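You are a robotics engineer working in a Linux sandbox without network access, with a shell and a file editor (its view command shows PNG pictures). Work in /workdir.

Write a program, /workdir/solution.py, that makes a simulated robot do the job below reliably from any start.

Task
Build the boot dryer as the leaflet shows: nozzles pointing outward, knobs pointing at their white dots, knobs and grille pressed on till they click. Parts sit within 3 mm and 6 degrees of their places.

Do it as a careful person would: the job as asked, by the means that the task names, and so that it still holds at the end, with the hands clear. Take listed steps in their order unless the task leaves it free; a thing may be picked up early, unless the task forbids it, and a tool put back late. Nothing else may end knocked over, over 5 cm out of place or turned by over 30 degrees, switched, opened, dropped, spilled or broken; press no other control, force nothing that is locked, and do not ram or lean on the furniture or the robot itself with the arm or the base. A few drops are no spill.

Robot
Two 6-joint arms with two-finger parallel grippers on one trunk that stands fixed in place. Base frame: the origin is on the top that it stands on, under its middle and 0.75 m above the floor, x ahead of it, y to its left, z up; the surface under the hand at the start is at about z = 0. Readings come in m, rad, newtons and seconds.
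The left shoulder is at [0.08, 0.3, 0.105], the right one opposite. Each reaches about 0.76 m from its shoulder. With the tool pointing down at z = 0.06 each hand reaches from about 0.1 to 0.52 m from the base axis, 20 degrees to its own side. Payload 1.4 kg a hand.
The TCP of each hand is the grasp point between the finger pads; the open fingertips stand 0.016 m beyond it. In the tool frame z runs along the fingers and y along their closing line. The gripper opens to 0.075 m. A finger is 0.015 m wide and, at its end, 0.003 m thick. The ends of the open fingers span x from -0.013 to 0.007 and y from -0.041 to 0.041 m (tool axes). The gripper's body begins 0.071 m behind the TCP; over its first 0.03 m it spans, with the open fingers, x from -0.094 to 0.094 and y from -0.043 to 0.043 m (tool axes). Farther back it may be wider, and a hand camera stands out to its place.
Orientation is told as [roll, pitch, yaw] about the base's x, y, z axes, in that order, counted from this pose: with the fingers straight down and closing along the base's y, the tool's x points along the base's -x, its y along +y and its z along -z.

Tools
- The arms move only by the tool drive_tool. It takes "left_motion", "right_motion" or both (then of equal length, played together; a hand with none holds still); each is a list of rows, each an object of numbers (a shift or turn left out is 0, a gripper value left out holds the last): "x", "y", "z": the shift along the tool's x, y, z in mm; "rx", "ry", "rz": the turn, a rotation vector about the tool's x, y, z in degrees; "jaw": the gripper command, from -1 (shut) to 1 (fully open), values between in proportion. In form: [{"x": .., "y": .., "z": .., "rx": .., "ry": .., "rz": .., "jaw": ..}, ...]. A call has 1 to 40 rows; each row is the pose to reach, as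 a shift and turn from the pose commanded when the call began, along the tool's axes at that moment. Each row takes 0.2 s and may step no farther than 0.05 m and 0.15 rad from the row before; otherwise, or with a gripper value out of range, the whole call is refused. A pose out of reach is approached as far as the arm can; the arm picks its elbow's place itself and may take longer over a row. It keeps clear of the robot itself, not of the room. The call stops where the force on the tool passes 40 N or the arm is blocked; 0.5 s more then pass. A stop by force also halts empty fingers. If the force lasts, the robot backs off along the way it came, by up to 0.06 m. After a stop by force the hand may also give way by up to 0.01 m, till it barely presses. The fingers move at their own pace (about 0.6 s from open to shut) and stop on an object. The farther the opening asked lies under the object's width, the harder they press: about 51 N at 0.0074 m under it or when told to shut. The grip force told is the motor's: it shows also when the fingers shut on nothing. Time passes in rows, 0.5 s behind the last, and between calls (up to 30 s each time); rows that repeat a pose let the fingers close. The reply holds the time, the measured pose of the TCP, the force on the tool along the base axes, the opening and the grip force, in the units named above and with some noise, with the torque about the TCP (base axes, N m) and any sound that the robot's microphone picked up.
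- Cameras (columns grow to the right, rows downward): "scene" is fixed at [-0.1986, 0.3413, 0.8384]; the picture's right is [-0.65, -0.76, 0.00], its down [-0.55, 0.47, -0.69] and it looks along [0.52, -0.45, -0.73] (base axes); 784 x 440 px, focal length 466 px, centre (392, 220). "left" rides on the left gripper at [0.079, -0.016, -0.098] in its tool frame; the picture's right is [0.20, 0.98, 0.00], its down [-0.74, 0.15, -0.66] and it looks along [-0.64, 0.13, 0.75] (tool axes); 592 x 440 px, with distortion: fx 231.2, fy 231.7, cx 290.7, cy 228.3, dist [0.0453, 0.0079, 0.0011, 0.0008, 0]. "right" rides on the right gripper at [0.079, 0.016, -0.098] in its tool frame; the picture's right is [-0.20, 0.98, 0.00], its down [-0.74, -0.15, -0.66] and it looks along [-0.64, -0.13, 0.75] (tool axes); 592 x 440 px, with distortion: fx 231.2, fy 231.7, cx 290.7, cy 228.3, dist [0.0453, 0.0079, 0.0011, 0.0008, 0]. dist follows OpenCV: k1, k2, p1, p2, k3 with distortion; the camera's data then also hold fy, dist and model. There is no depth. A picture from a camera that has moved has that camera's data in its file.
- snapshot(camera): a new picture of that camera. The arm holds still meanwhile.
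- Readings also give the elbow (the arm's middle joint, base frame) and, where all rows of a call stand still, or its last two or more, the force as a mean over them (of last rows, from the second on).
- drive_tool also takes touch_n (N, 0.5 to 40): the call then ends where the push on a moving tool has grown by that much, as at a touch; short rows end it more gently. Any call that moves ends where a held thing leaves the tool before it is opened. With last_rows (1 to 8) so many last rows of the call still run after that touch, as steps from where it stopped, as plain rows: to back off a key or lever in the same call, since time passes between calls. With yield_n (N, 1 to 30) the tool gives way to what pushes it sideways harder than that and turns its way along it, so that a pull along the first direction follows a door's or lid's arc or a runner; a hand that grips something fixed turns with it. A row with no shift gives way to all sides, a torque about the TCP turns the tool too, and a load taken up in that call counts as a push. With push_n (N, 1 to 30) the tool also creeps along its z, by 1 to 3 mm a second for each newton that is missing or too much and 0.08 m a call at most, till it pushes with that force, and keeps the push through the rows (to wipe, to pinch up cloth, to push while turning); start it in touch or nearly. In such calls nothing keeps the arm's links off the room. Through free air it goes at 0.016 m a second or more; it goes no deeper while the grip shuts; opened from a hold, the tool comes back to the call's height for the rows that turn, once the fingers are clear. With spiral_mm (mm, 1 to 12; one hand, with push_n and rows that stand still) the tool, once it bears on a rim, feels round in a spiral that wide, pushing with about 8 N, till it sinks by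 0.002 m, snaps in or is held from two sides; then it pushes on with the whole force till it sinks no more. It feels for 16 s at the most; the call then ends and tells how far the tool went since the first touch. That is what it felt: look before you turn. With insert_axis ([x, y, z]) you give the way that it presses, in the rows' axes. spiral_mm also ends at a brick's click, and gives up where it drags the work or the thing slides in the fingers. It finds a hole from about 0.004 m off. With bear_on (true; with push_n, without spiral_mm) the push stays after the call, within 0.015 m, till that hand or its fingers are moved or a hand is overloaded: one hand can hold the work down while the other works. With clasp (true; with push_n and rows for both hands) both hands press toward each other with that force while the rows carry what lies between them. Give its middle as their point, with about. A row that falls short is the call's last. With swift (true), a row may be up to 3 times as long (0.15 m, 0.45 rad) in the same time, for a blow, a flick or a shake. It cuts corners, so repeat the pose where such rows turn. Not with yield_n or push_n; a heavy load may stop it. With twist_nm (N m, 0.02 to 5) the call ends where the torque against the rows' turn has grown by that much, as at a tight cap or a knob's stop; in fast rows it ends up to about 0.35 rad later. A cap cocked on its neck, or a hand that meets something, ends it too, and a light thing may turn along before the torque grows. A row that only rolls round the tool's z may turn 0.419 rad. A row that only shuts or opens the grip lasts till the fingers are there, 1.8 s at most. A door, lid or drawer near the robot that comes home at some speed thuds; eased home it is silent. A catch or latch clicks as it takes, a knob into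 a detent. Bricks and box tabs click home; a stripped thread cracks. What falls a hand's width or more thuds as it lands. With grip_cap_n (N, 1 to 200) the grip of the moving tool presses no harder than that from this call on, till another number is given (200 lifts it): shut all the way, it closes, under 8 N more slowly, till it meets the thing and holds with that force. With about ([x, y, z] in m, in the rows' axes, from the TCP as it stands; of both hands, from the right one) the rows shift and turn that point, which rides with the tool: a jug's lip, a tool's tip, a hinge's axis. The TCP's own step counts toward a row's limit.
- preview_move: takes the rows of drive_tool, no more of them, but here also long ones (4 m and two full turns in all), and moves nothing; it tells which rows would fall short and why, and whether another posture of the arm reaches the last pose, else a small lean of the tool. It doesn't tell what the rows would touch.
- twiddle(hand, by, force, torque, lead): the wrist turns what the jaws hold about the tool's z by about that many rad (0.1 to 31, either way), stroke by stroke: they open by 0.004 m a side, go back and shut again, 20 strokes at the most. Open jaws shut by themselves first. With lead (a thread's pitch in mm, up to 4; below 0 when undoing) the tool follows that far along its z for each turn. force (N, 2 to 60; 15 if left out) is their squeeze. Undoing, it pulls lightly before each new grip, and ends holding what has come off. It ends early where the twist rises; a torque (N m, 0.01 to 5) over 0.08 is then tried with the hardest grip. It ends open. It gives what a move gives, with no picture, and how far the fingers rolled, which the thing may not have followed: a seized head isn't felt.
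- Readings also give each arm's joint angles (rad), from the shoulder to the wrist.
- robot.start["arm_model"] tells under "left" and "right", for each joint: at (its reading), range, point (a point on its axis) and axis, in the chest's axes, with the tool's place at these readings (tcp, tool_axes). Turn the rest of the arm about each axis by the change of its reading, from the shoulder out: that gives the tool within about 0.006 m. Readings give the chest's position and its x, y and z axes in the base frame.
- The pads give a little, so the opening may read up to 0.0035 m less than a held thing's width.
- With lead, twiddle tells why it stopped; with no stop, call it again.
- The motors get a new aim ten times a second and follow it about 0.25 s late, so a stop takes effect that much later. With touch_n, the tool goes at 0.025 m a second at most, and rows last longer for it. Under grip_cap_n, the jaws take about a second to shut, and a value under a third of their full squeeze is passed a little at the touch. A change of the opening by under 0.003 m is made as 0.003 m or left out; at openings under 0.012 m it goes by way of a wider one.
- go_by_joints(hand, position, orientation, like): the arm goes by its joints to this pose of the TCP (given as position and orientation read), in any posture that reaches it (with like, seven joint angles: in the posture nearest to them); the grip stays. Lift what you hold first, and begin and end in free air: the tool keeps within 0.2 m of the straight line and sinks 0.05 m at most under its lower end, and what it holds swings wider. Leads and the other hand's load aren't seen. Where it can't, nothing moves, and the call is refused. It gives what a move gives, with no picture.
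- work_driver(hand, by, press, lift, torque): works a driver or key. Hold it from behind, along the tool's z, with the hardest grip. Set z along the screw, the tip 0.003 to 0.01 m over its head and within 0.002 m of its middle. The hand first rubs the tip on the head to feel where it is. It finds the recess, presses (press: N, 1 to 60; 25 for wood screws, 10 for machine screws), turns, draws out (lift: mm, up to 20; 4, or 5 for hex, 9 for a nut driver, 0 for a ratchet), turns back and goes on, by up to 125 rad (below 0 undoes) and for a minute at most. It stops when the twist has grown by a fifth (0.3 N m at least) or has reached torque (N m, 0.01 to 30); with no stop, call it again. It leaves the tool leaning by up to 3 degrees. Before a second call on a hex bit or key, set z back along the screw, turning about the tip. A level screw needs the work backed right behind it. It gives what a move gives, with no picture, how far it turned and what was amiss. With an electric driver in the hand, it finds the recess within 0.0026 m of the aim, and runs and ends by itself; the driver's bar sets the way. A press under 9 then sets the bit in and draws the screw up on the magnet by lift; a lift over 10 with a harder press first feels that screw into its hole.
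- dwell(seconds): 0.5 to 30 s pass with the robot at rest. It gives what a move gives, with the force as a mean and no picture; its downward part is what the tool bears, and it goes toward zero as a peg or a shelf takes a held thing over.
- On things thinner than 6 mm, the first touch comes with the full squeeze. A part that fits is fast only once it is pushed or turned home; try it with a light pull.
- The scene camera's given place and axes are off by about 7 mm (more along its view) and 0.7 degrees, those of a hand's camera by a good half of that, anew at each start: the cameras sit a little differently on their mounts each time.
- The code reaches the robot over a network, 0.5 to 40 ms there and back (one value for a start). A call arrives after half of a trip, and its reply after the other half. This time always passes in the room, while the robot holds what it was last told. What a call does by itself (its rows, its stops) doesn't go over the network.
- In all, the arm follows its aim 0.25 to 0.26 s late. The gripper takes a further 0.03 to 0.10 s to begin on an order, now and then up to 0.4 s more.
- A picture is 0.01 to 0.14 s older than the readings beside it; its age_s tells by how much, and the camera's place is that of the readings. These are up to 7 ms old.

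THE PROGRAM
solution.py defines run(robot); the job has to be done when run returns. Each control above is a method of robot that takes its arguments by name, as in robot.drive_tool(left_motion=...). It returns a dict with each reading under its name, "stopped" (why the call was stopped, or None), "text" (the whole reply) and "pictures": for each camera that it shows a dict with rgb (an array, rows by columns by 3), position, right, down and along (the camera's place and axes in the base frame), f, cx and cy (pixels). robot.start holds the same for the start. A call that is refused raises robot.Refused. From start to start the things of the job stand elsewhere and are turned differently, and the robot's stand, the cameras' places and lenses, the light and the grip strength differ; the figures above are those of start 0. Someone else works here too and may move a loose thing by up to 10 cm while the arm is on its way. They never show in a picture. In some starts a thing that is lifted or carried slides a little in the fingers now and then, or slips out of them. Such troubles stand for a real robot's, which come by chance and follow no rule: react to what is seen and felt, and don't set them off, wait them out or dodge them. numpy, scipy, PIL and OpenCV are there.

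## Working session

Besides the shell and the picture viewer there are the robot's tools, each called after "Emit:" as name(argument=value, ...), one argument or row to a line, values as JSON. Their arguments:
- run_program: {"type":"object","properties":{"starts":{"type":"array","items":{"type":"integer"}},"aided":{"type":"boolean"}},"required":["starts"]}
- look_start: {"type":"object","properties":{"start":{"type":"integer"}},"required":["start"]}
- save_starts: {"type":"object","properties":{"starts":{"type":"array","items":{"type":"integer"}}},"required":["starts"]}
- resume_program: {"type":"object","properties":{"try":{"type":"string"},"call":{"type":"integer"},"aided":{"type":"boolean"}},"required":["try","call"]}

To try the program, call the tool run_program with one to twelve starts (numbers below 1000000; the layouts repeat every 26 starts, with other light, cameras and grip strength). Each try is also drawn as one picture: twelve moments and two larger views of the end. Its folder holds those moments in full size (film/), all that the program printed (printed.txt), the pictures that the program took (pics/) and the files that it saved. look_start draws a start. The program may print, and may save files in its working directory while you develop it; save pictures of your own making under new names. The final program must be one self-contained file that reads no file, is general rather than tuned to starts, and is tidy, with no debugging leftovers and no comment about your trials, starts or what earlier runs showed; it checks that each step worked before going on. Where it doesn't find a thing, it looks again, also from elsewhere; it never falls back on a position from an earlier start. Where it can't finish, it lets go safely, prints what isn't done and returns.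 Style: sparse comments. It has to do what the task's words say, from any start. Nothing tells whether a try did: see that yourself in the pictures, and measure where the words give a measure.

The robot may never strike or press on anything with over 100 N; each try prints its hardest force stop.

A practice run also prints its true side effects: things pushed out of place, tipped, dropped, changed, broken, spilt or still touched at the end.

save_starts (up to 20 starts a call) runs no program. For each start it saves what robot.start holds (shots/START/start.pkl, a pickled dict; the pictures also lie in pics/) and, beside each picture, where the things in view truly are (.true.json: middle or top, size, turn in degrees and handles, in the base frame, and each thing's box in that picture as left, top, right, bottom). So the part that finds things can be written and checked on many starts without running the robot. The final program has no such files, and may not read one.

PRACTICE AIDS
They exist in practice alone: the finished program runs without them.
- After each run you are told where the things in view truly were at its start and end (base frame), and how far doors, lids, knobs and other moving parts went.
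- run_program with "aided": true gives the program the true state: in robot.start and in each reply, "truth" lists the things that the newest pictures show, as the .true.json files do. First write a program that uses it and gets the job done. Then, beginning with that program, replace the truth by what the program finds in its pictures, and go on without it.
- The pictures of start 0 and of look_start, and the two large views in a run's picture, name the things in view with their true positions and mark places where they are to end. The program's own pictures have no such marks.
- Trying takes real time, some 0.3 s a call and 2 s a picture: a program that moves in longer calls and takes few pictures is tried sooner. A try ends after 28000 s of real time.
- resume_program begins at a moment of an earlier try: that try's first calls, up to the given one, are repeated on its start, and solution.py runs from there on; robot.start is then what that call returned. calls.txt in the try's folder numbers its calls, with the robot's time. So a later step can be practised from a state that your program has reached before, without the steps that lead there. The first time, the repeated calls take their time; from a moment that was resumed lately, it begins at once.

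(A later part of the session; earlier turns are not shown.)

```bash
cd /workdir; cat src/50_space.py src/60_parts.py 
```

```text
# ---------------------------------------------------------------- free space

def finger_balls(gap):
    """Balls (x, y, z, radius) that fill the fingers, in the tool frame."""
    balls = [(-82, 12, -63, 11), (-89, 5, -57, 5), (-89, 20, -57, 5), (1, 20, -57, 5)]
    for z in (14, 7, -2, -14, -29, -46, -62):
        r = min(1.7 + 0.145 * (16 - z), 11)
        near, far = 7.3 - 0.05 * z - r, max(1.02 * z - 18, -68) + r
        balls += [(x, r, z, r) for x in np.linspace(near, far, 2 + int((near - far) / (2 * r + 6)))]
    return np.array([(x, side * (y + gap / MM / 2), z, r) for x, y, z, r in balls for side in (1, -1)]) * MM


def hand_balls(hand, gap):
    y = MOUNT[hand][1, 3] / MM
    palm = [(x, k, -90, 20) for x in (-8, -42, -76) for k in (-30, 0, 30)]
    palm += [(-85, k, -80, 10) for k in (-34, -11, 11, 34)]
    palm += [(x, k, -80, 10) for x in (-59, -25, 3) for k in (-34, 34)]
    camera = [(82, y, -101, 21), (56, y, -112, 12), (32, y, -118, 14)]
    return np.r_[finger_balls(gap), np.array(palm + camera + [(-44, 0, -130, 38)]) * MM]


def lowest(tools, balls):
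    """The height of the hand's lowest point, with more to spare under the palm than under the fingers."""
    radii = balls[:, 3] + 0.011 * (balls[:, 2] < -0.07)
    return (tools[..., 2, :3] @ balls[:, :3].T - radii).min(-1) + tools[..., 2, 3]


ARM_BALLS = {1: [(0, 0, 130, 45), (0, 0, 200, 45)],
             2: [(0, 0, 0, 52), (-55, 0, 20, 48), (-60, 0, 80, 42), (-60, 0, 135, 40), (-60, 0, 190, 40)],
             3: [(0, 0, 0, 54), (-58, 0, 66, 46)], 4: [(0, 0, 0, 40)]}
TABLE = slab([-2, -2, -1], [2, 2, 0])
STAND = [post(0 * Z, 0.036 * Z, 0.037), post([0.02, 0, 0.05], [-0.25, 0, 0.75], 0.012)]
for y in (0.3, -0.3):
    STAND += [slab([0.038, y - 0.09, 0], [0.082, y + 0.09, 0.043]), post([0.063, y, 0], [0.063, y, 0.123], 0.044)]
KEEP_OFF = 0.017
TALLEST = 0.105


class Space:
    """The room that one arm has among a set of blocks, with its jaws at a gap and perhaps holding points."""

    def __init__(self, calibration, hand, blocks, gap, held=np.zeros((0, 3)), keep_off=KEEP_OFF):
        self.calibration, self.hand, self.blocks, self.keep_off = calibration, hand, blocks, keep_off
        self.tool_balls = np.r_[hand_balls(hand, gap), np.c_[held, np.zeros(len(held))]]

    def balls(self, frames):
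        groups = [(frames[k], np.array(balls) * MM) for k, balls in ARM_BALLS.items()] + [(frames[-1], self.tool_balls)]
        return (np.concatenate([apply(T, balls[:, :3]) for T, balls in groups], -2),
                np.concatenate([balls[:, 3] for _, balls in groups]))

    def clearance(self, q):
        """Room to the blocks, and to where the robot, going by its readings, stops short of its stand or arm."""
        centres, radii = self.balls(self.calibration.frames(self.hand, q))
        room = (distance(self.blocks, centres) - radii).min(-1)
        centres, _ = self.balls(chain(SHOULDER[self.hand], q))
        stand = (distance(STAND, centres[..., 2:, :], 0.1) - radii[2:]).min(-1)
        bulky = centres[..., np.isin(radii, (0.020, 0.021)), None, :]
        own = (norm(bulky - centres[..., None, :7, :]) - radii[:7] - 0.015).min((-1, -2))
        return np.minimum(room, np.minimum(stand, own) - self.keep_off)

    def height(self, q):
        """How far the hand and its load are over the table."""
        return lowest(self.calibration.tool(self.hand, q), self.tool_balls)

    def route(self, start, goal):
        """Postures from start to goal with free straight joint moves between them, high over the table."""
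        ends = np.array([start, goal])
        tools, rooms, heights = self.calibration.tool(self.hand, ends), self.clearance(ends), self.height(ends)
        lifted = self.calibration.joints(self.hand, shift(np.arange(1, 7)[:, None, None] * 0.025 * Z) @ tools)
        lifted, rng = in_range(self.hand, lifted, 0.05), np.random.default_rng(0)

        def free(q):
            away = self.calibration.tool(self.hand, q)[:, None, :3, 3] - tools[:, :3, 3]
            high = self.height(q) > np.minimum(TALLEST, (heights - 0.01 + 0.6 * norm(away[..., :2])).min(1))
            inside = joint_room(self.hand, q) > min(0.04, joint_room(self.hand, ends).min() - 0.001)
            inside &= outreach(q) > min(0.05, outreach(ends).min() - 0.005)
            return high & inside & (self.clearance(q) > np.minimum(margin, (rooms - 0.002 + 0.1 * norm(away)).min(1)))

        for margin in (0.018, 0.013, 0.008):
            path = find_way(ends, lifted, free, rng)
            if path is not None:
                return cut_corners(path, free)
        raise Failed('there is no free path')


def free_part(a, b, free):
    """The postures on the line from a to b up to the first that isn't free, and whether that is all of it."""
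    line = densify(np.array([a, b]), 0.03)
    for k in range(1, len(line), 12):
        good = free(line[k:k + 12])
        if not good.all():
            return line[:k + good.argmin()], False
    return line, True


def find_way(ends, hints, free, rng):
    """Grows a tree of free moves from each end, first toward the hints, till the two meet."""
    trees = [[[end]] for end in ends]

    def grow(tree, target):
        branch = min(tree, key=lambda branch: norm((branch[-1] - target) * [1, 1, 0.8, 0.5, 0.4, 0.25]))
        line, whole = free_part(branch[-1], target, free)
        if whole or len(line) > 4:
            branch = branch + [line[-1 if whole else -3]]
            tree.append(branch)
        return branch, whole

    for k in range(600):
        side = k % 2
        known = len(trees[side])
        target = trees[side][rng.integers(known)][-1] + rng.normal(0, 0.6, 6) * rng.random() - [0, 0.1, 0, 0, 0, 0]
        near, _ = grow(trees[side], hints[k // 2, side] if k < 2 * len(hints) else target)
        if len(trees[side]) > known:
            far, met = grow(trees[1 - side], near[-1])
            if met:
                return np.array(near + far[-2::-1])[::1 - 2 * side]
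    return None


def cut_corners(path, free):
    """The postures after the first on a shorter way along a free path."""
    for _ in range(2):
        dense, kept = densify(path, 0.25), [0]
        while kept[-1] < len(dense) - 1:
            ahead = range(len(dense) - 1, kept[-1] + 1, -1)
            kept.append(next((k for k in ahead if free_part(dense[kept[-1]], dense[k], free)[1]), kept[-1] + 1))
        path = dense[kept[::-1]]
    return path[1:]


# ---------------------------------------------------------------- the parts and the leaflet's steps

AZIMUTHS, TILTS = np.meshgrid(np.arange(36) * 10 * DEG, np.arange(-29, 31) * 6 * DEG, indexing='ij')


class Hold:
    """The grips, by azimuth and tilt, that pinch a part across a width at a height, at an offset from its axis (mm).

    Flat faces take the azimuth `facing` or its opposite, within a tolerance (degrees). A shallow hold uses
    the very tips of the fingers. A rough hold only serves to move the part about on the table. With a cant
    the fingers lean across their closing line and rock the part over as they shut.
    """

    def __init__(self, shape, width, height, facing=0, tolerance=90, at=(0, 0), cant=0, shallow=False, rough=False):
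        self.width, self.point, self.rough = width * MM, np.array([*at, height]) * MM, rough
        self.liking = 0.2 - abs(cant) / 200 if rough else 1
        top = shape.corners[:, 2].max()
        self.opening = min(OPEN, self.width + (0.017 if cant else 0.026))
        self.narrow = min(OPEN, self.width + (0.017 if cant else 0.011))
        self.parting = OPEN if top > 0.06 else min(OPEN, self.width + 0.014)
        self.pad = (0.012 if shallow else 0.008) * Z
        self.grips = pointing(np.tile(self.point, AZIMUTHS.shape + (1,)), AZIMUTHS, TILTS) @ shift(-self.pad)
        balls = hand_balls('left', self.width)
        room = distance(shape.blocks, apply(self.grips, balls[:, :3])) - balls[:, 3]
        self.allowed = (room > np.where(balls[:, 2] < -0.07, 0.013, -0.002)).all(-1)
        self.depth = top - self.point[2] + 0.012
        askew = np.abs(wrap(AZIMUTHS - facing * DEG, np.pi))
        self.allowed &= askew < (tolerance + 1) * DEG
        self.cost = 0.008 * np.abs(TILTS - 12 * DEG) + (0.02 * askew if tolerance < 90 else 0)
        if shape.sweeps:
            bulge = self.bulge(shape)
            self.allowed &= rough | (bulge < 0.0003)
            self.cost = self.cost + np.minimum(2 * bulge, 0.04)
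        self.rock = shift(self.point) @ turn(0, cant * DEG) @ shift(-self.point)
        self.grips = self.rock @ self.grips

    def above_table(self, pose):
        """Which grips keep the hand off the table with the part at this pose."""
        tools = pose @ self.grips
        return (lowest(tools, hand_balls('left', self.width)) > 0.001) & (tools[..., 2, 2] < -0.4)

    def bulge(self, shape):
        """For each grip, by how much a spout would stand in a finger's way above the pinch."""
        centres, _, radii, _ = (column[shape.sweeps[0][:, 2] > self.point[2]] for column in shape.sweeps)
        centres, balls = apply(inv(self.grips), centres), finger_balls(0)[::2]
        aside = (norm(centres[..., None, ::2] - balls[:, :3:2]) - balls[:, 3] - 0.002).min(-1).clip(0)
        proud = np.abs(centres[..., 1]) + np.sqrt((radii ** 2 - aside ** 2).clip(0)) - self.width / 2
        return np.where(aside < radii, proud + 0.03 * centres[..., 2].clip(None, 0), 0).max(-1, initial=0)


def lying(shape, down):
    """The pose of a shape on the table, its middle over the origin, with this direction pointing down."""
    T = from_twist(np.r_[0, 0, 0, Rotation.align_vectors([-Z], [down])[0].as_rotvec()])
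    x, y, _ = apply(T, shape.middle[None])[0]
    return shift([-x, -y, -apply(T, shape.corners)[:, 2].min()]) @ T


class Kind:
    """A sort of part; turns tells how many of its yaws, in steps of ten degrees, look alike.

    Each of its sides is a direction that points down when it has fallen over.
    """

    def __init__(self, name, shape, colour, turns, holds, sides=(), clicks=False, swivels=False):
        self.name, self.shape, self.colour, self.turns = name, shape, colour, turns
        shape.colour = colour
        self.holds, self.clicks, self.swivels = [Hold(shape, **hold) for hold in holds], clicks, swivels
        self.rests = [np.eye(4)] + [lying(shape, side) for side in sides]
        self.inside, around = shape.probes(0.72), shape.probes(1, 0.016)
        self.around = around[distance(shape.blocks, around) > 0.012]

    def rest(self, pose):
        """The rest that is nearest to a pose."""
        return max(self.rests, key=lambda rest: rest[2, :3] @ pose[2, :3])

    def yaws(self, rest):
        """The headings at which the part looks different in a rest."""
        turns = self.turns if abs(rest[2, 2]) > 0.9 else 1
        return np.arange(0, 359 / turns, 15) * DEG

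    def like(self, old, new):
        """A new pose, with the old one's turn about the part's axis where that doesn't show."""
        return new @ turn(2, -heading(inv(old) @ new)) if self.turns == 36 else new

    def spun(self, pose):
        """An upright pose turned in steps through all the part's different looks."""
        return pose @ turn(2, self.yaws(pose)) if lean(pose) < 0.3 else pose[None]


def nozzle(name, colour, spine, mouth):
    holds = [dict(width=37.5, height=25), dict(width=37.5, height=14, shallow=True),
             dict(width=37.5, height=22, shallow=True, rough=True), dict(width=37, height=38, tolerance=40, rough=True)]
    return Kind(name, nozzle_shape(spine, mouth), colour, 1, holds, [(0.17, 1, 0), (0.17, -1, 0)], swivels=True)


CEDAR = Kind('cedar block', cedar_shape(), 'brown', 2,
             [dict(width=40, height=38, facing=90, tolerance=20), dict(width=14, height=37, tolerance=0, shallow=True),
              *(dict(width=14, height=38, tolerance=0, cant=cant, shallow=True, rough=True)
                for cant in (16, -16, 28, -28)),
              *(dict(width=40, height=height, facing=90, tolerance=0, at=(0, -3), shallow=True, rough=True)
                for height in (8, 22, 37))], [Y, X])
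FILTER = Kind('filter', filter_shape(), 'green', 2,
              [dict(width=6, height=19.9, tolerance=0, shallow=True), dict(width=47.6, height=8, shallow=True)])
GRILLE = Kind('grille', grille_shape(), 'white', 36, [dict(width=59.6, height=12, shallow=True)], clicks=True)
HEAT_KNOB = Kind('heat knob', knob_shape(14.5, 13.4, 12.8), 'red', 1, [dict(width=28.8, height=10, shallow=True)],
                 clicks=True)
TIMER_KNOB = Kind('timer knob', knob_shape(16.9, 16.1, 15.3), 'black', 1, [dict(width=34, height=10, shallow=True)],
                  clicks=True)
CUP = Kind('drip cup', cup_shape(), 'blue', 36, [dict(width=60, height=8, shallow=True)])
TUBE = Kind('air tube', tube_shape(94.7, 19.1, 18.2), 'white', 36, [dict(width=38, height=50)], [X])
EXTENSION = Kind('extension', tube_shape(72, 18.8, 18.7), 'blue', 36, [dict(width=38, height=32)], [X])
BOOT = nozzle('boot nozzle', 'black', [(3.37, 51), (11.1, 63.5), (40.05, 86.05)], 0)
SHOE = nozzle('shoe nozzle', 'orange', [(3.53, 45.2), (9.3, 53.4), (34.4, 69.7)], 8.8)


@dataclass(eq=False)
class Part:
    """One of the parts; a cramped one stands so near the robot that the robot is asked about each grip."""
    kind: Kind
    pose: np.ndarray
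    place: 'Place' = None
    cramped: bool = False

    @property
    def blocks(self):
        """The blocks that bound it; a loose part's are given the wider a berth the higher they are."""
        berth = 0 if self.place else 0.06
        return [(T, half + berth * T[2, 3], corner + berth * T[2, 3])
                for T, half, corner in self.kind.shape.blocks_at(self.pose)]


@dataclass(eq=False)
class Place:
    """Where a part belongs in the dryer's frame, and the height of its foot as it starts to go on."""
    kind: Kind
    x: float
    y: float
    seat: float
    entry: float
    yaw: float = 0.0
    below: 'Place' = None
    part: Part = None
    tries: int = 0
    setbacks: int = 0
    sound: bool = False
    done: bool = False

    @property
    def depth(self):
        return (self.entry - self.seat) * MM

    def pose(self):
        return standing(self.x * MM, self.y * MM, self.yaw, self.seat * MM)


def leaflet_steps():
    left = np.pi / 2
    cups = [Place(CUP, x, y, DECK, SPIGOT_TOP) for x, y in SPIGOTS]
    tubes = [Place(TUBE, cup.x, cup.y, DECK + 14, SPIGOT_TOP, below=cup) for cup in cups]

    def on(kind, below, shoulder):
        seat = below.seat + shoulder
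        return Place(kind, below.x, below.y, seat, seat + 20, np.sign(below.y) * left, below)

    extensions = [on(EXTENSION, tube, 75) for tube in tubes[:2]]
    well = Place(FILTER, WELL_X, 0, 38, 56, left)
    return [[Place(CEDAR, SLOT_X, 0, 28.5, DECK, left), well],
            [Place(GRILLE, WELL_X, 0, DECK, 58, below=well)],
            [Place(HEAT_KNOB, HEAT_X, 0, DECK, 57, left), Place(TIMER_KNOB, TIMER_X, 0, DECK, 57, left)],
            cups, tubes, extensions,
            [on(BOOT, extension, 52) for extension in extensions],
            [on(SHOE, tube, 75) for tube in tubes[2:]]]
```

```bash
cd /workdir; cat src/65_scene.py src/70_finding.py 
```

```text
# ---------------------------------------------------------------- planning

PARKED = np.array([0, -0.7, 1.75, 1.15, 0, 0])
LOOK_HEIGHT = 0.13


def overlook(tools, level=False):
    return backed_off(tools, np.maximum(1.05 * (LOOK_HEIGHT - tools[..., 2, 3]), 0.06), level)


@dataclass
class Move:
    """One carry of a part: the arm, its grip, and the pose to reach, on the table or in the dryer's frame."""
    score: float
    part: Part
    hand: str
    hold: Hold
    grip: np.ndarray
    target: np.ndarray
    place: Place = None
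    held: np.ndarray = None
    gripped: np.ndarray = None


def best_of(moves):
    return max((move for move in moves if move and move.score > 0), key=lambda move: move.score, default=None)


def merit(hold, take, give):
    """Favours room at both ends and upright fingers."""
    least = np.minimum(take, give)
    return np.where(least > 0.002, 0.06 + least.clip(None, 0.015) + 0.2 * (take + give) - hold.cost, -1)


class Planner:
    """Knows what stands where, and chooses grips that have room both at the start and at the goal."""

    def __init__(self, calibration, arms):
        self.calibration, self.arms = calibration, arms
        self.steps, self.parts, self.room, self.leaflet = leaflet_steps(), [], {}, None
        self.banned = {hand: [] for hand in arms}
        self.keep_off, self.swivel = KEEP_OFF, False
        self.rng = np.random.default_rng(0)

    def open_places(self):
        return [place for step in self.steps for place in step if not place.done]

    def bulk(self, hand, q):
        return Space(self.calibration, hand, [], OPEN).balls(self.calibration.frames(hand, q))

    def blocks(self, hand, without=(), other_parked=True):
        """Everything but the table and the dryer."""
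        other = next(arm for arm in self.arms.values() if arm.hand != hand)
        centres, radii = self.bulk(other.hand, PARKED if other_parked else other.q)
        blocks = [slab(centre - r, centre + r, r) for centre, r in zip(centres, radii) if r > 0.01]
        return sum([part.blocks for part in self.parts if part not in without] + list(self.room.values()), blocks)

    def space(self, hand, gap, part=None, held=None):
        """The free space of a hand that holds part at pose held in the tool frame, or nothing."""
        probes = np.zeros((0, 3)) if held is None else apply(held, part.kind.shape.probes())
        blocks = self.blocks(hand, [part], False) + DRYER.blocks_at(self.calibration.dryer) + [TABLE]
        return Space(self.calibration, hand, blocks, gap, probes)

    def rate(self, hand, hold, gap, blocks, keep_off, floor, tools, wanted, lifts, level=False):
        """The least room, among blocks and to the joints' limits, as each wanted tool pose is raised or left."""
        arm, height = self.arms[hand], lowest(tools, hand_balls(hand, gap)) - floor
        wanted = wanted & (height > -0.002)
        for tool in self.banned[hand]:
            wanted &= norm(((tools - tool) * [1, 1, 1, 15]).reshape(wanted.shape + (-1,))) > 0.3
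        tools, score = tools[wanted], np.full(wanted.shape, -1.0)
        postures = [arm.joints(raised(tools, lift)) for lift in lifts]
        room = np.min([(joint_room(hand, q) - 0.035) / 6 for q in postures], 0)
        room[room < -0.002] = -1
        room = np.minimum(room, np.maximum(1.5 * height, 6 * height - 0.006)[wanted])
        ways_out = [backed_off(tools, 0.025, level), backed_off(tools, 0.045, level), overlook(tools, level)]
        for away in ways_out + [raised(tools, 0.04)] * (floor == 0):
            postures.append(arm.joints(away))
            way = (self.calibration.tool(hand, postures[-1]) - tools)[:, :3, 3]
            sideways = np.abs((way * tools[:, :3, 1]).sum(1))
            slips_off = (sideways < (gap - hold.width) / 2 - 0.003) | (way[:, 2] > hold.depth)
            meant = (away - tools)[:, :3, 3]
            room[~(slips_off & ((way * meant).sum(1) > 0.4 * norm(meant) ** 2))] = -1
        space = Space(self.calibration, hand, blocks, gap, keep_off=keep_off)
        for q in postures:
            live = room > -0.005
            room[live] = np.minimum(room[live], space.clearance(q[live]))
        score[wanted] = room
        return score

    def rate_on_table(self, hand, hold, tools, wanted, *without, cramped=False):
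        blocks = self.blocks(hand, without) + DRYER.blocks_at(self.calibration.dryer)
        gap, keep_off = (hold.narrow, -0.002) if cramped else (hold.opening, self.keep_off)
        return self.rate(hand, hold, gap, blocks, keep_off, 0, tools, wanted & (tools[..., 2, 2] < -0.4), [0])

    def rate_on_dryer(self, hand, hold, tools, wanted, place, *without, levels=(False, True)):
        dryer = self.calibration.dryer
        blocks = self.blocks(hand, [*without, place.below and place.below.part])
        blocks += [block for block in DRYER.blocks_at(dryer)[2:] if norm((block[0] - dryer @ place.pose())[:2, 3]) > MM]
        wanted = wanted & (tools[..., 2, 0] < 0.3) & (tools[..., 2, 2] < 0.2)
        lifts = [0] if place.part else [0, place.depth, place.depth + 0.016]
        terms = hand, hold, hold.parting, blocks, self.keep_off, DECK * MM, tools, wanted, lifts
        return np.max([self.rate(*terms, level) for level in levels if place.kind.swivels or not level], 0)

    def room_at(self, move, tool, place, levels=(False, True)):
        if place:
            return self.rate_on_dryer(move.hand, move.hold, tool[None], True, place, move.part, levels=levels)[0]
        return self.rate_on_table(move.hand, move.hold, tool[None], True, move.part, cramped=move.part.cramped)[0]

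    def leaves_level(self, move, tool):
        """Whether the hand had better come to and leave a seated nozzle on the level."""
        place = move.part.place
        if not place or not place.kind.swivels:
            return False
        return self.room_at(move, tool, place, [False]) < min(0.006, self.room_at(move, tool, place, [True]))

    def retarget(self, move):
        """Turns the goal to the nearest yaw that will do and has room for the grip as it really is."""
        kind = move.part.kind
        angles = wrap(np.linspace(0, 2 * np.pi, 36 if kind.swivels else kind.turns, endpoint=False))
        tools = self.calibration.dryer @ move.target @ turn(2, angles) @ inv(move.held)
        room = self.rate_on_dryer(move.hand, move.hold, tools, True, move.place, move.part)
        if room.max() < -0.003:
            raise Failed(f'the {kind.name} has shifted too far in the fingers')
        enough = 0.001 if kind.swivels else 0.008
        move.target = move.target @ turn(2, angles[np.argmax(room.clip(None, enough) - 0.002 * np.abs(angles))])

    @staticmethod
    def screen(arm, gap, tools, score):
        """Keeps those of the best grips that the robot allows; one that it only just allows scores low."""
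        kept = np.full(score.shape, -1.0)
        for k in sorted(zip(*np.nonzero(score > 0.002)), key=lambda k: -score[k])[:80]:
            if all(arm.reaches(backed_off(tools[k], by), gap) for by in (0.003, 0.04)):
                kept[k] = score[k] + 0.003 if arm.reaches(backed_off(tools[k], -0.005), gap) else 0.003
        return kept

    def rate_take(self, hand, hold, part, *without):
        """Scores of the grips on a loose part; low where the camera would not see it."""
        tools = part.pose @ hold.grips
        score = self.rate_on_table(hand, hold, tools, hold.allowed, part, *without, cramped=part.cramped)
        if part.cramped:
            score = self.screen(self.arms[hand], hold.narrow, tools, score)
        good = score > 0.003
        eyes = (np.array([overlook(tools[good]), backed_off(tools[good], 0.037)]) @ MOUNT[hand])[..., :3, 3]
        rays = between(apply(part.pose, hold.point[None]), eyes, 10)
        hidden = distance(self.blocks(hand, [part, *without]), rays).min((0, 1)) < 0.003
        score[good] = np.where(hidden, 0.003, score[good])
        return score

    def rate_give(self, hand, hold, place):
        """Scores of the grips at a place, each for the best of the yaws that will do, and those yaws."""
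        swivel = self.swivel and place.kind.swivels
        tools = self.calibration.dryer @ place.pose() @ hold.grips
        score = self.rate_on_dryer(hand, hold, tools, (hold.allowed | swivel) & (not hold.rough), place)
        steps = np.arange(-17, 19) if swivel else np.arange(0, 36, 36 // place.kind.turns)
        rolled = np.array([np.roll(score, -k, 0) for k in steps])
        if swivel:
            rolled = rolled.clip(None, 0.015) * (1 - np.abs(steps) / 24)[:, None, None]
        return np.where(hold.allowed, rolled.max(0), -1), steps[rolled.argmax(0)] * 10 * DEG

    def direct(self, parts, places):
        """Pairs the parts with the places; gives the easiest move of the best pairing, or None."""
        moves = {}
        for hand, hold in itertools.product(self.arms, places[0].kind.holds):
            takes = {part: self.rate_take(hand, hold, part) for part in parts}
            for place in places if any(take.max() > 0 for take in takes.values()) else ():
                give, yaws = self.rate_give(hand, hold, place)
                for part, take in takes.items():
                    score = merit(hold, take, give)
                    k = np.unravel_index(score.argmax(), score.shape)
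                    move = Move(score[k], part, hand, hold, hold.grips[k], place.pose() @ turn(2, yaws[k]), place)
                    moves[part, place] = best_of([move, moves.get((part, place))])
        orders = itertools.permutations(places + [None] * (len(parts) - len(places)))
        pairings = [list(filter(None, map(moves.get, zip(parts, order)))) for order in orders]
        return best_of(max(pairings, key=lambda pairing: sum(move.score for move in pairing)))

    def reseat(self, place):
        """The move that turns a part on its seat the farthest toward its proper yaw."""
        dryer, part, moves = self.calibration.dryer, place.part, []
        off = wrap(heading(dryer @ place.pose()) - heading(part.pose), 2 * np.pi / place.kind.turns)
        start = inv(dryer) @ standing(*(dryer @ place.pose())[:2, 3], heading(part.pose), place.seat * MM)
        for hand, hold in itertools.product(self.arms, place.kind.holds):
            score = self.rate_on_dryer(hand, hold, dryer @ start @ hold.grips, not hold.rough, place, part)
            least = np.where(hold.allowed, score, -1)
            for k in range(1, int(abs(off) / DEG / 10) + 2):
                least = np.minimum(least, np.roll(score, -k * int(np.sign(off)), 0))
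                best = merit(hold, least, least)
                target = start @ turn(2, np.clip(off, -10 * k * DEG, 10 * k * DEG))
                moves.append(Move(best.max() * k, part, hand, hold, hold.grips[best == best.max()][0], target, place))
        return best_of(moves)

    def free_spots(self, part, count, rest=np.eye(4)):
        """Poses on the table with room all round."""
        size = np.abs(apply(rest, part.kind.shape.corners)[:, :2]).max()
        spots = self.rng.uniform(self.bounds[0] + [0.1, 0.07, 0.012], self.bounds[1] - [0.1, 0.07, -0.012], (4000, 3))
        blocks = self.blocks('left', [part]) + STAND + DRYER.blocks_at(self.calibration.dryer)
        spots = spots[distance(blocks, spots, 0.1) > size + 0.025][:count]
        return shift(spots * [1, 1, 0]) @ turn(2, self.rng.uniform(-np.pi, np.pi, len(spots))) @ rest

    def at_spots(self, hand, hold, score, spots, part):
        """For each spot the best of some grips that have this score elsewhere, and the room at both ends."""
        best = np.where(len(spots) and hold.above_table(spots[0]), merit(hold, score, score), -1).ravel()
        good = np.flatnonzero(best > 0)
        if not len(good):
            return np.full(len(spots), -1.0), spots
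        good = good[np.argsort(self.rng.uniform(0, 0.01, len(good)) - best[good])[:12]]
        grips = hold.grips.reshape(-1, 4, 4)[good]
        there = self.rate_on_table(hand, hold, spots[:, None] @ grips, True, part)
        both = np.minimum(there, score.ravel()[good]) + 0.1 * there
        return both.max(1), grips[both.argmax(1)]

    def relay(self, part, places, spots=None):
        """The best move of a part to a free spot from which it can go to one of the places, or else be stood up."""
        options = list(itertools.product(self.arms, part.kind.holds))
        takes = [self.rate_take(hand, hold, part) for hand, hold in options]
        if np.max(takes) < 0.002:
            return None
        spots = self.free_spots(part, 600) if spots is None else spots
        gives = [np.max([self.rate_give(hand, hold, place)[0] for place in places], 0) if places else
                 0.015 * (hold.allowed & hold.above_table(np.eye(4))) for hand, hold in options]
        onward = np.max([self.at_spots(*option, give, spots, part)[0] for option, give in zip(options, gives)], 0)
        spots, onward, moves = spots[onward > 0.007], onward[onward > 0.007], []
        for (hand, hold), take in zip(options, takes) if len(spots) else ():
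            score, grips = self.at_spots(hand, hold, take, spots, part)
            way = norm(spots[:, :3, 3] - part.pose[:3, 3])
            score = np.where(score > 0.002, np.minimum(score, onward) + 0.3 * (score + onward) + 0.01 * (1.5 - way), -1)
            best = score.argmax()
            moves.append(Move(score[best] * hold.liking, part, hand, hold, grips[best], spots[best]))
        return best_of(moves)

    def unblock(self, part):
        """The best move of a neighbour that keeps the fingers from a part."""
        near = [other for other in self.parts
                if other is not part and not other.place and norm((other.pose - part.pose)[:3, 3]) < 0.17]
        options = list(itertools.product(self.arms, part.kind.holds))

        def room(*group):
            return max(self.rate_take(*option, part, *group).max() for option in options)

        groups, gain = [*itertools.combinations(near, 1), *itertools.combinations(near, 2)], max(room(), 0) + 0.004
        for other in (other for group in groups if room(*group) > gain for other in group):
            spots = self.free_spots(other, 800)
            spots = spots[norm(spots[:, :3, 3] - part.pose[:3, 3]) > 0.18]
            move = self.relay(other, [place for place in self.open_places() if place.kind is other.kind], spots)
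            if move:
                return move
        return None

    def options(self, places):
        """Moves toward filling these places, the simplest first; None where a way is shut."""
        for place in places:
            if place.part:
                yield self.reseat(place)
        places = [place for place in places if not place.part]
        for kind in dict.fromkeys(place.kind for place in places):
            parts = [part for part in self.parts if part.kind is kind and not part.place]
            free = [place for place in places if place.kind is kind]
            if kind.swivels:
                self.swivel = False
                free = [min(free, key=lambda place: sum((self.rate_give(hand, kind.holds[0], place)[0] > 0).sum()
                                                        for hand in self.arms))]
            for self.swivel in (False, True)[:1 + kind.swivels]:
                yield self.direct(parts, free)
                yield best_of(self.relay(part, free) for part in parts)
            self.swivel = True
            for part in parts:
                if lean(part.pose) > 0.3:
                    yield self.relay(part, [], self.free_spots(part, 600, kind.rest(part.pose)))
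            yield best_of(self.unblock(part) for part in parts)

    def choose(self, places):
        """The next move; failing that with less room to the robot, and then also of those that went wrong."""
        for _ in range(1 + any(self.banned.values())):
            for self.keep_off in (KEEP_OFF, KEEP_OFF - 0.003, 0.005):
                for move in filter(None, self.options(places)):
                    return move
                for part in self.parts:
                    part.cramped |= distance(STAND, part.pose[:3, 3], 0.2) < 0.11
            self.banned = {hand: [] for hand in self.arms}
        return None


# ---------------------------------------------------------------- finding things

CELL = 0.005
FLOOR = grid(np.arange(-0.1, 0.9, CELL), np.arange(-1, 0.9, CELL), [0.0])[:, :, 0]


def worth(colour):
    """What each label tells about a point being inside a thing of this colour."""
    table = np.zeros(len(LABEL), np.float32)
    table[[LABEL['wood'], LABEL[colour]]] = -2, 1
    return table


def table_bounds(views):
    """The lowest and the highest corner of the table top."""
    wood = np.any([view.lookup(view.labels, FLOOR, LABEL['unseen']) == LABEL['wood'] for view in views], 0)
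    cells = FLOOR[cv2.morphologyEx(wood.astype(np.uint8), cv2.MORPH_OPEN, np.ones((7, 7))) > 0]
    if len(cells) < 2000:
        raise Failed('the table is not in sight')
    low, high = np.percentile(cells, [0.1, 99.9], 0)
    return np.array([low, np.maximum(high, SHOULDER['left'][:3, 3] * Y + 0.05 * Y)])


def likeliest(views, colour, points, places, bias=0):
    """Of many places (x, y, yaw) of a big thing, the one where its points show its colour best."""
    poses = shift(places * [1, 1, 0]) @ turn(2, places[:, 2])
    points = apply(poses, points)
    score = sum(worth(colour)[view.lookup(view.labels, points, LABEL['unseen'])].mean(1) for view in views)
    return poses[np.argmax(score / len(views) + bias)]


def dryer_by_colour(view, guess, doubt):
    steps = np.linspace(-1, 1, 31) * min(3 * doubt, 0.25)
    places = grid(steps, steps, np.arange(-5, 6) * min(7 * DEG, doubt)).reshape(-1, 3)
    deck = grid(np.linspace(-110, 110, 6), np.linspace(-125, 125, 6), [DECK]).reshape(-1, 3) * MM
    bias = -0.03 * (norm(places[:, :2]) / doubt) ** 2
    return likeliest([view], 'black', deck, places + [*guess[:2, 3], heading(guess)], bias)


def find_leaflet(views, dryer):
    """The leaflet stands at the front of the bright patch behind the dryer where no wood shows."""
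    x, y = dryer[:2, 3]
    places = grid(x + np.arange(0.1, 0.36, 0.008), y + np.arange(-0.25, 0.25, 0.01), np.arange(-2, 3) * 4 * DEG)
    places = places.reshape(-1, 3)
    face = apply(LEAFLET.blocks[0][0], grid([-1], np.linspace(-0.97, 0.97, 11), [-0.97, -0.8, -0.5]).reshape(-1, 3)
                 * LEAFLET.blocks[0][1])
    pose = likeliest(views, 'white', face, places, -2 * places[:, 0])
    sights = [(view, inv(view.pose), [(DRYER, inv(view.pose) @ dryer)]) for view in views]
    return fit(LEAFLET, pose, spread_of([0.015, 0.015, 0.001], 0.003, 0.05), sights, (14, 10, 6, 4, 3))


class Evidence:
    """For each colour, how well the pictures agree that a point over the table is in an unknown thing."""

    LEVEL = 0.01

    def __init__(self, views, bounds, known):
        """known lists the shape, the pose and the colours of things that are accounted for."""
        self.low = bounds[0] + [0, 0, self.LEVEL / 2]
        axes = [np.arange(a, b, CELL) for a, b in zip(*bounds[:, :2])] + [np.arange(self.low[2], 0.1, self.LEVEL)]
        self.points = grid(*axes)
        self.votes = np.zeros((len(LABEL),) + self.points.shape[:3], np.float32)
        for view in views:
            labels = view.labels.copy()
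            for shape, pose, colours in known:
                outline = np.zeros_like(labels)
                view.paint(outline, shape, inv(view.pose) @ pose, 1)
                outline = cv2.dilate(outline, np.ones((5, 5), np.uint8)) > 0
                labels[outline & np.isin(labels, [LABEL[colour] for colour in colours])] = LABEL['unseen']
            weight = 1 / (0.5 + (norm(self.points[:, :, :1] - view.pose[:3, 3]) / 0.35) ** 2)
            seen = view.lookup(labels, self.points, LABEL['unseen'])
            for label, votes in enumerate(self.votes[:-1]):
                votes += weight * (seen == label)

    def peaks(self, kind, rest, count, allowed):
        """The best few poses for a part in a rest on the allowed cells: its colour within it and free air round it."""
        total = self.votes.sum(0) + 0.3
        coloured = np.tensordot(worth(kind.colour), self.votes, 1) / total
        empty = np.minimum((4 * self.votes[LABEL['wood']] + 0.3) / total - 1, 0)
        nx, ny, nz = total.shape
        poses = turn(2, kind.yaws(rest)) @ rest
        scores = np.zeros((len(poses), nx, ny), np.float32)
        for volume, probes in ((coloured, kind.inside), (empty, kind.around)):
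            volume = np.pad(volume, ((24, 24), (24, 24), (0, 0)), 'edge')
            for score, pose in zip(scores, poses):
                cells = np.rint(apply(pose, probes) / [CELL, CELL, self.LEVEL] + [24, 24, -0.5]).astype(int)
                cells = cells[(cells[:, 2] >= 0) & (cells[:, 2] < nz)]
                for i, j, k in cells:
                    score += volume[i:i + nx, j:j + ny, k] / len(cells)
        floor, found = self.points[:, :, 0], []
        best = np.where(allowed, scores.max(0), -3)
        for _ in range(count):
            i, j = np.unravel_index(best.argmax(), best.shape)
            found.append((best[i, j], shift(floor[i, j] * [1, 1, 0]) @ poses[scores[:, i, j].argmax()]))
            best[norm(floor - floor[i, j]) < 0.035] = -3
        return found


def shown_share(view, shape, T, blockers):
    """The share of a shape's edges that nothing hides and that lie in the picture."""
    eye = inv(T)[:3, 3]
    points, _, _, shown = shape.edges(eye)
    return len(visible_edges(view, shape, T, blockers)[0]) / (1 + (~shape.hides(eye, points[shown])).sum())


def confirm(shape, poses, views, others):
    """The best of some poses, fitted to the pictures that show it largest, and the share of edges that match."""
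    middle, sights = apply(poses[0], shape.middle[None]), []
    for view in sorted(views, key=lambda view: norm(middle[0] - view.pose[:3, 3]) / view.focal[0]):
        if len(sights) < 4 and view.lookup(view.free, middle, 0)[0]:
            blockers = [(other, inv(view.pose) @ there) for other, there in others]
            if shown_share(view, shape, inv(view.pose) @ poses[0], blockers) > 0.35:
                sights.append((view, inv(view.pose), blockers))
    if not sights:
        return poses[0], 0
    if lean(poses[0]) > 0.3:
        poses = [poses[0], *leanings(shape, poses[0], sights)]
    fits = max(([fit(shape, pose, on_table(pose, 0.004, 0.15), [sight], (6, 4, 3, 2)) for sight in sights]
                for pose in poses), key=lambda fits: sum(found.score for found in fits))
    twist = np.average([to_twist(inv(fits[0].pose) @ found.pose) for found in fits], 0,
                       [found.hits * found.share ** 2 + 1e-6 for found in fits])
    return fits[0].pose @ from_twist(twist), np.mean(sorted(found.share for found in fits)[-2:])


def leanings(shape, pose, sights):
    """Ways in which a part may lie, flat or propped up, as the pictures suggest."""
    middle, rng = shift(apply(pose, shape.middle[None])[0]), np.random.default_rng(0)
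    ground = apply(pose, shape.corners)[:, 2].min()
    for way, (view, back, blockers) in itertools.product([0 * X, *circle(4)], sights[:2]):
        start = middle @ from_twist(np.r_[0, 0, 0, 0.45 * way]) @ inv(middle) @ pose
        start = raised(start, ground - apply(start, shape.corners)[:, 2].min())
        found = view.pose @ search_fit(shape, view, back @ start, on_table(start, 0.005, 0.2), rng, blockers).pose
        ray = (middle - view.pose)[:3, 3]
        found = shift(ray / ray[2] * (ground - apply(found, shape.corners)[:, 2].min())) @ found
        yield fit(shape, found, on_table(found, 0.005, 0.2), sights).pose


def on_table(pose, position, yaw):
    """The spread of a thing that may have slid and turned; unless it stands on the table, it may lean too."""
    height, tilt = (0.0012, 0.003) if lean(pose) < 0.05 and pose[2, 3] < 0.01 else (0.5 * position, yaw)
    A = adjoint(inv(pose) @ shift(apply(pose, 0.03 * Z[None])[0]))
    return A @ spread_of([position, position, height], tilt, yaw) @ A.T
```

```bash
cd /workdir; cat src/90_builder.py 
```

```text
# ---------------------------------------------------------------- building

PATIENCE = 800


def upright(pose, point):
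    """A pose set straight about one of its points."""
    x, y, z = apply(pose, point[None])[0]
    return standing(x, y, heading(pose), z) @ shift(-point)


class Builder(Surveyor):
    def measure_held(self, view, move):
        """Finds how the part lies in the fingers, where it may have slid or swung round the pinch."""
        mount, kind, pad = self.calibration.mount(move.hand), move.part.kind, shift(move.hold.pad)

        def near(held, play):
            A = adjoint(inv(held) @ pad)
            spread = A @ np.diag(np.square(play)) @ A.T * MM ** 2 + spread_of(0, 0, 0.03)
            return search_fit(kind.shape, view, inv(mount) @ held, spread, self.rng)

        wide = [6, 0.6, 6, 10, 120, 10]
        still, moved = near(move.gripped, [1.2, 0.6, 1.2, 8, 20, 8]), near(move.gripped, wide)
        if max(still.share, moved.share) < 0.4:
            swung = pad @ turn(1, np.array([-4, -3, -2, -1, 1, 2, 3, 4]) * 0.3) @ inv(pad) @ move.gripped
            others = [near(held, wide) for held in [*swung, *kind.spun(move.gripped)[1:]]]
            moved = max([moved] + [found for found in others if found.share > 0.5], key=lambda found: found.score)
        best = moved if moved.score > still.score + 0.08 * still.count else still
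        if best.share > (0.3 if best is still else 0.4):
            move.held = kind.like(move.held, mount @ best.pose)
            move.gripped = move.held if best is moved else move.gripped

    def approach(self, arm, move):
        """Brings the open fingers round the part; tells whether the plan still holds for what is seen."""
        part, hold, planned = move.part, move.hold, move.part.pose
        level = self.leaves_level(move, planned @ move.grip)
        lookout = overlook(planned @ move.grip, level)
        self.go(arm, arm.joints(lookout), hold.parting if part.place else hold.narrow if part.cramped else hold.opening)
        for close in (False, True):
            view = self.look(arm.hand)
            if part.place:
                self.sight(view, self.in_the_way(view))
                pose = self.measure(view, part, spread_of([0.0012, 0.0012, 0.002], 0.005, 0.008))
                part.pose = upright(part.pose if pose is None else pose, hold.point)
            else:
                angle = 0.02 if close else 0.04 if lean(part.pose) < 0.05 else 0.12
                spread = on_table(part.pose, 0.002 if close else 0.005, angle)
                pose = self.measure(view, part, spread, any_yaw=not close)
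                if pose is None and not self.hidden(view, part):
                    self.mirages.append(part)
                    self.lose(part, part.pose[:3, 3])
                    arm.line_to(lookout)
                    return False
                part.pose = part.pose if pose is None else pose
            tool = part.pose @ move.grip
            if not close:
                self.review(view, part)
                if self.lost_at is not None or norm(to_twist(inv(planned) @ part.pose)[3:]) > 12 * DEG:
                    return False
                if self.room_at(move, tool, part.place, [level]) < -0.001:
                    return False
                if not arm.allows(*backed_off(tool, [0.03, 0.015, 0.005 if part.cramped else -0.005], level)):
                    part.cramped = not part.place
                    raise Failed('the hand would come too near the robot')
                arm.line_to(backed_off(tool, 0.037, level))
        arm.line_to(backed_off(tool, 0.019, level))
        arm.settle(backed_off(tool, 0.018, level), hold.pad, 0.0015, 3)
        arm.line_to(backed_off(tool, 0.001, level), 0.008)
        arm.settle(tool, hold.pad, 0.001, 7)
        if norm(arm.miss(tool, hold.pad)) > 0.004:
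            arm.adrift = True
            arm.withdraw(level)
            raise Failed(f'the fingers did not get round the {part.kind.name}')
        return True

    def grasp(self, arm, move):
        part, hold = move.part, move.hold
        move.held = inv(arm.tool) @ part.pose @ hold.rock
        move.held[1, 3] -= apply(move.held, hold.point[None])[0, 1]
        move.gripped = move.held
        arm.jaws(0)
        if not -0.005 < arm.gap - hold.width < 0.003 or arm.gap < 0.002:
            self.let_go(arm, move)
            self.lose(part, part.pose[:3, 3])
            raise Failed(f'the grip on the {part.kind.name} missed')

    def look_held(self, arm, move):
        self.feel(arm, move.part)
        view = self.look(arm.hand)
        self.measure_held(view, move)
        move.part.pose = arm.tool @ move.held
        return view

    def let_go(self, arm, move):
        move.part.pose, move.held = arm.tool @ move.held, None
        level = self.leaves_level(move, arm.tool)
        arm.jaws(move.hold.parting)
        arm.withdraw(level)

    def footing(self, move):
        """The tool pose that sets a part down, leaning or a little high if the hand needs that to clear the table."""
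        leans = np.array([0, 2, -2, 4, -4, 6, -6, 9, -9]) * DEG
        tools = move.target @ inv(move.held) @ turn(1, leans)
        low = apply(np.r_[[move.target], tools @ move.held], move.part.kind.shape.corners)[..., 2].min(1)
        tools = raised(tools, (low[0] - low[1:])[:, None])
        fall = (0.001 - lowest(tools, hand_balls(move.hand, move.hold.opening))).clip(0)
        tools = raised(tools, fall[:, None])
        room = self.rate_on_table(move.hand, move.hold, tools, fall < 0.015, move.part)
        if room.max() < -0.003:
            raise Failed(f'there is no room to set the {move.part.kind.name} down')
        return tools[np.argmax(room.clip(None, 0.001) - fall - 0.015 * np.abs(leans))]

    def put_down(self, arm, move):
        part = move.part
        self.go(arm, arm.joints(raised(move.target, 0.04) @ inv(move.held)), None, part, move.held)
        self.look_held(arm, move)
        tool, middle = self.footing(move), apply(move.held, part.kind.shape.middle[None])[0]
        arm.line_to(raised(tool, 0.004))
        arm.settle(raised(tool, 0.002), middle, 0.0015, 4)
        self.feel(arm, part)
        arm.press(middle, 4)
        self.let_go(arm, move)
        part.pose, part.cramped = move.target, False
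        view = self.look(arm.hand)
        pose = self.measure(view, part, on_table(move.target, 0.004, 0.06))
        if pose is not None:
            part.pose = pose
        elif not self.hidden(view, part):
            self.lose(part, move.target[:3, 3])

    def put_away(self, arm, move, origin):
        """Sets down a part that could not be brought where it was meant to go: back, or on a free spot."""
        spots = np.r_[[origin], self.free_spots(move.part, 1500)]
        for _ in range(3):
            room = self.rate_on_table(arm.hand, move.hold, spots @ inv(move.held), True, move.part)
            best = np.argmax(room.clip(None, 0.012) - 0.005 * norm(spots[:, :3, 3] - origin[:3, 3]))
            move.target = spots[best] if room[best] > 0 else origin
            spots = np.r_[[origin], spots[norm(spots[:, :3, 3] - move.target[:3, 3]) > 0.05]]
            with suppress(Failed):
                self.put_down(arm, move)
            if move.held is None or move.part not in self.parts:
                return
        with suppress(Failed):
            arm.line_to(raised(arm.tool, -(arm.tool @ move.held)[2, 3]), touch_n=12)
        self.let_go(arm, move)
        self.lose(move.part, move.part.pose[:3, 3])

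    def goal(self, view, move):
        """The part's seat, as this picture shows the dryer and the stack that it goes on."""
        below = move.place.below
        self.sight(view, self.in_the_way(view))
        goal = self.calibration.dryer @ move.target
        if below and below.kind in (TUBE, EXTENSION):
            pose = self.measure(view, below.part, spread_of([0.0012, 0.0012, 0.001], 0.006, 0.001))
            if pose is not None:
                goal[:3, 3] = apply(pose, (move.place.seat - below.seat) * MM * Z[None])[0]
        return goal

    def line_up(self, arm, move):
        """Holds the part straight over its place; gives the tool's pose at which it would be seated."""
        place, goal = move.place, self.calibration.dryer @ move.target
        for _ in range(3):
            arm.line_to(raised(goal, place.depth + 0.01) @ inv(move.held))
            goal = self.goal(self.look_held(arm, move), move)
            off = to_twist(inv(move.part.pose) @ goal)
            if norm(off[:2]) < 0.004 and norm(off[3:]) < 3 * DEG:
                break
            if self.room_at(move, goal @ inv(move.held), place) < -0.003:
                raise Failed(f'the {place.kind.name} has shifted too far in the fingers')
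        return goal @ inv(move.held)

    def enter(self, arm, move, seated):
        """Lowers the part a little way on to its place; tells whether it got past the rim."""
        depth, foot = move.place.depth, move.held[:3, 3]

        def entered():
            return -arm.miss(seated, foot)[2] < depth - 0.003

        arm.line_to(raised(seated, depth + 0.0035), 0.006)
        arm.settle(raised(seated, depth + 0.0022), foot, 0.0005, 9)
        arm.line_to(raised(seated, max(depth - 0.007, 0)), 0.003)
        for _ in range(4):
            if not entered():
                arm.settle(raised(seated, depth - 0.005), foot, 0, 1)
        if not entered():
            arm.press(foot, 8)
        self.feel(arm, move.part)
        return entered()

    def push_home(self, arm, move, seated):
        """Presses the part on to its seat; tells whether it clicked or, if it makes no click, got there."""
        foot, kind = move.held[:3, 3], move.part.kind
        arm.line_to(seated, 0.005)
        for force in (15, 25, 34) if kind.clicks else (5, 15):
            arm.press(foot, force)
            self.feel(arm, move.part)
            if arm.clicked if kind.clicks else arm.miss(seated, foot)[2] > (-0.002 if force < 10 else -0.004):
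                return True
        return False

    def put_on(self, arm, move):
        place, part = move.place, move.part
        self.retarget(move)
        seated = self.calibration.dryer @ move.target @ inv(move.held)
        self.go(arm, arm.joints(raised(seated, place.depth + 0.016)), None, part, move.held)
        if not arm.allows(raised(seated, 0.02), raised(seated, -0.028 if part.kind.clicks else -0.008)):
            raise Failed('the hand would come too near the robot')
        arm.clicked = False
        for farther in (0, 0, 0.002, -0.002):
            seated = self.line_up(arm, move)
            view_line = unit((seated @ move.held - seated @ MOUNT[arm.hand])[:3, 3] * [1, 1, 0])
            seated = shift(farther * view_line) @ seated
            if self.enter(arm, move, seated) and self.push_home(arm, move, seated):
                part.place, place.part = place, part
                return
            arm.line_to(raised(arm.tool, seated[2, 3] + place.depth + 0.014 - arm.tool[2, 3]), 0.006)
        raise Failed(f'the {part.kind.name} does not go on')

    def turn_on_seat(self, arm, move):
        """Turns a seated part about its own axis to the yaw wanted, and presses it home again."""
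        goal = standing(*move.part.pose[:2, 3], heading(self.calibration.dryer @ move.target), move.place.seat * MM)
        for _ in range(3):
            off = wrap(heading(goal) - heading(arm.tool @ move.held))
            if abs(off) < DEG:
                break
            for angle in np.linspace(-off, 0, 2 + int(abs(off) / 0.3))[1:]:
                arm.line_to(goal @ turn(2, angle) @ inv(move.held), 0.008)
            before = move.held
            self.look_held(arm, move)
            move.held = before @ turn(2, heading(inv(before) @ move.held))
        arm.clicked = True
        self.push_home(arm, move, goal @ inv(move.held))

    def inspect(self, place, view=None):
        """Measures how a part sits on its place, from a better side where this picture won't do."""
        part, views = place.part, self.views_of(place.part)
        for view in itertools.islice(itertools.chain([view] if view else [], views), 3):
            self.sight(view, self.in_the_way(view))
            pose = self.measure(view, part, SEATED, any_yaw=part.kind.swivels, least=0.45)
            if pose is not None:
                part.pose = pose
                break
        else:
            if view and self.colour_share(view, part, part.kind.colour) < 0.2 and not self.hidden(view, part):
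                self.lose(part, part.pose[:3, 3])
                raise Failed(f'the {part.kind.name} has come off')
        off = to_twist(inv(self.calibration.dryer @ place.pose()) @ part.pose)
        yaw = wrap(heading(part.pose) - heading(self.calibration.dryer) - place.yaw, 2 * np.pi / part.kind.turns)
        place.sound = off[2] < 0.003 and (part.kind.turns == 36 or abs(yaw) < 3 * DEG)
        place.done = place.sound or place.tries > (6 if part.kind.swivels else 2)

    def carry(self, move):
        arm, part, origin = self.arms[move.hand], move.part, move.part.pose
        blamed = origin @ move.grip
        try:
            self.make_way(arm)
            if not self.approach(arm, move):
                return
            self.grasp(arm, move)
            if part.place:
                self.turn_on_seat(arm, move)
            else:
                origin, lifted = part.pose, raised(arm.tool, 0.04)
                arm.line_to(lifted if arm.allows(lifted) else backed_off(arm.tool, 0.04))
                self.look_held(arm, move)
                if not move.place:
                    return self.put_down(arm, move)
                blamed = self.calibration.dryer @ move.target @ move.grip
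                self.put_on(arm, move)
        except Failed:
            self.banned[arm.hand].append(blamed)
            if move.held is not None and part.place:
                self.let_go(arm, move)
            elif move.held is not None and part in self.parts:
                self.put_away(arm, move, origin)
            raise
        self.let_go(arm, move)
        part.pose = self.calibration.dryer @ move.target
        move.place.tries += 1
        self.inspect(move.place, None if part.kind.swivels else self.look(arm.hand))

    def advance(self, places):
        """Does one thing toward filling these places."""
        self.watch()
        if self.lost_at is not None:
            self.search()
        move = self.choose(places)
        if move:
            return self.carry(move)
        place = places[0]
        place.setbacks += 1
        if place.setbacks > 3:
            raise Stuck(f'no {place.kind.name} is to be had')
        for part in [part for part in self.parts if part.kind is place.kind and not part.place]:
            self.lose(part, part.pose[:3, 3])
        self.search()

    def build(self):
        self.prepare()
        self.search()
        problem, checked, fewest = 'it takes too many tries', False, np.inf
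        while True:
            places = next(filter(None, ([place for place in step if not place.done] for step in self.steps)), None)
            if checked and not places:
                return
            now = max(arm.reply['t'] for arm in self.arms.values())
            if len(self.open_places()) < fewest:
                fewest, since, tries = len(self.open_places()), now, 0
            tries += 1
            if tries > 30 or now > since + PATIENCE:
                raise Stuck(problem)
            try:
                if places:
                    self.advance(places)
                else:
                    checked = True
                    for place in self.steps[-2] + self.steps[-1]:
                        self.inspect(place)
            except Failed as failure:
                problem = failure


def run(robot):
    builder = Builder(robot)
    try:
        builder.build()
    except (Failed, Stuck) as failure:
        print('Stopped because', failure)
    for arm in builder.arms.values():
        with suppress(Failed):
            builder.park(arm)
    left = [place.kind.name for place in itertools.chain(*builder.steps) if not place.sound]
    if left:
        print('Not properly fitted:', ', '.join(left))
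```

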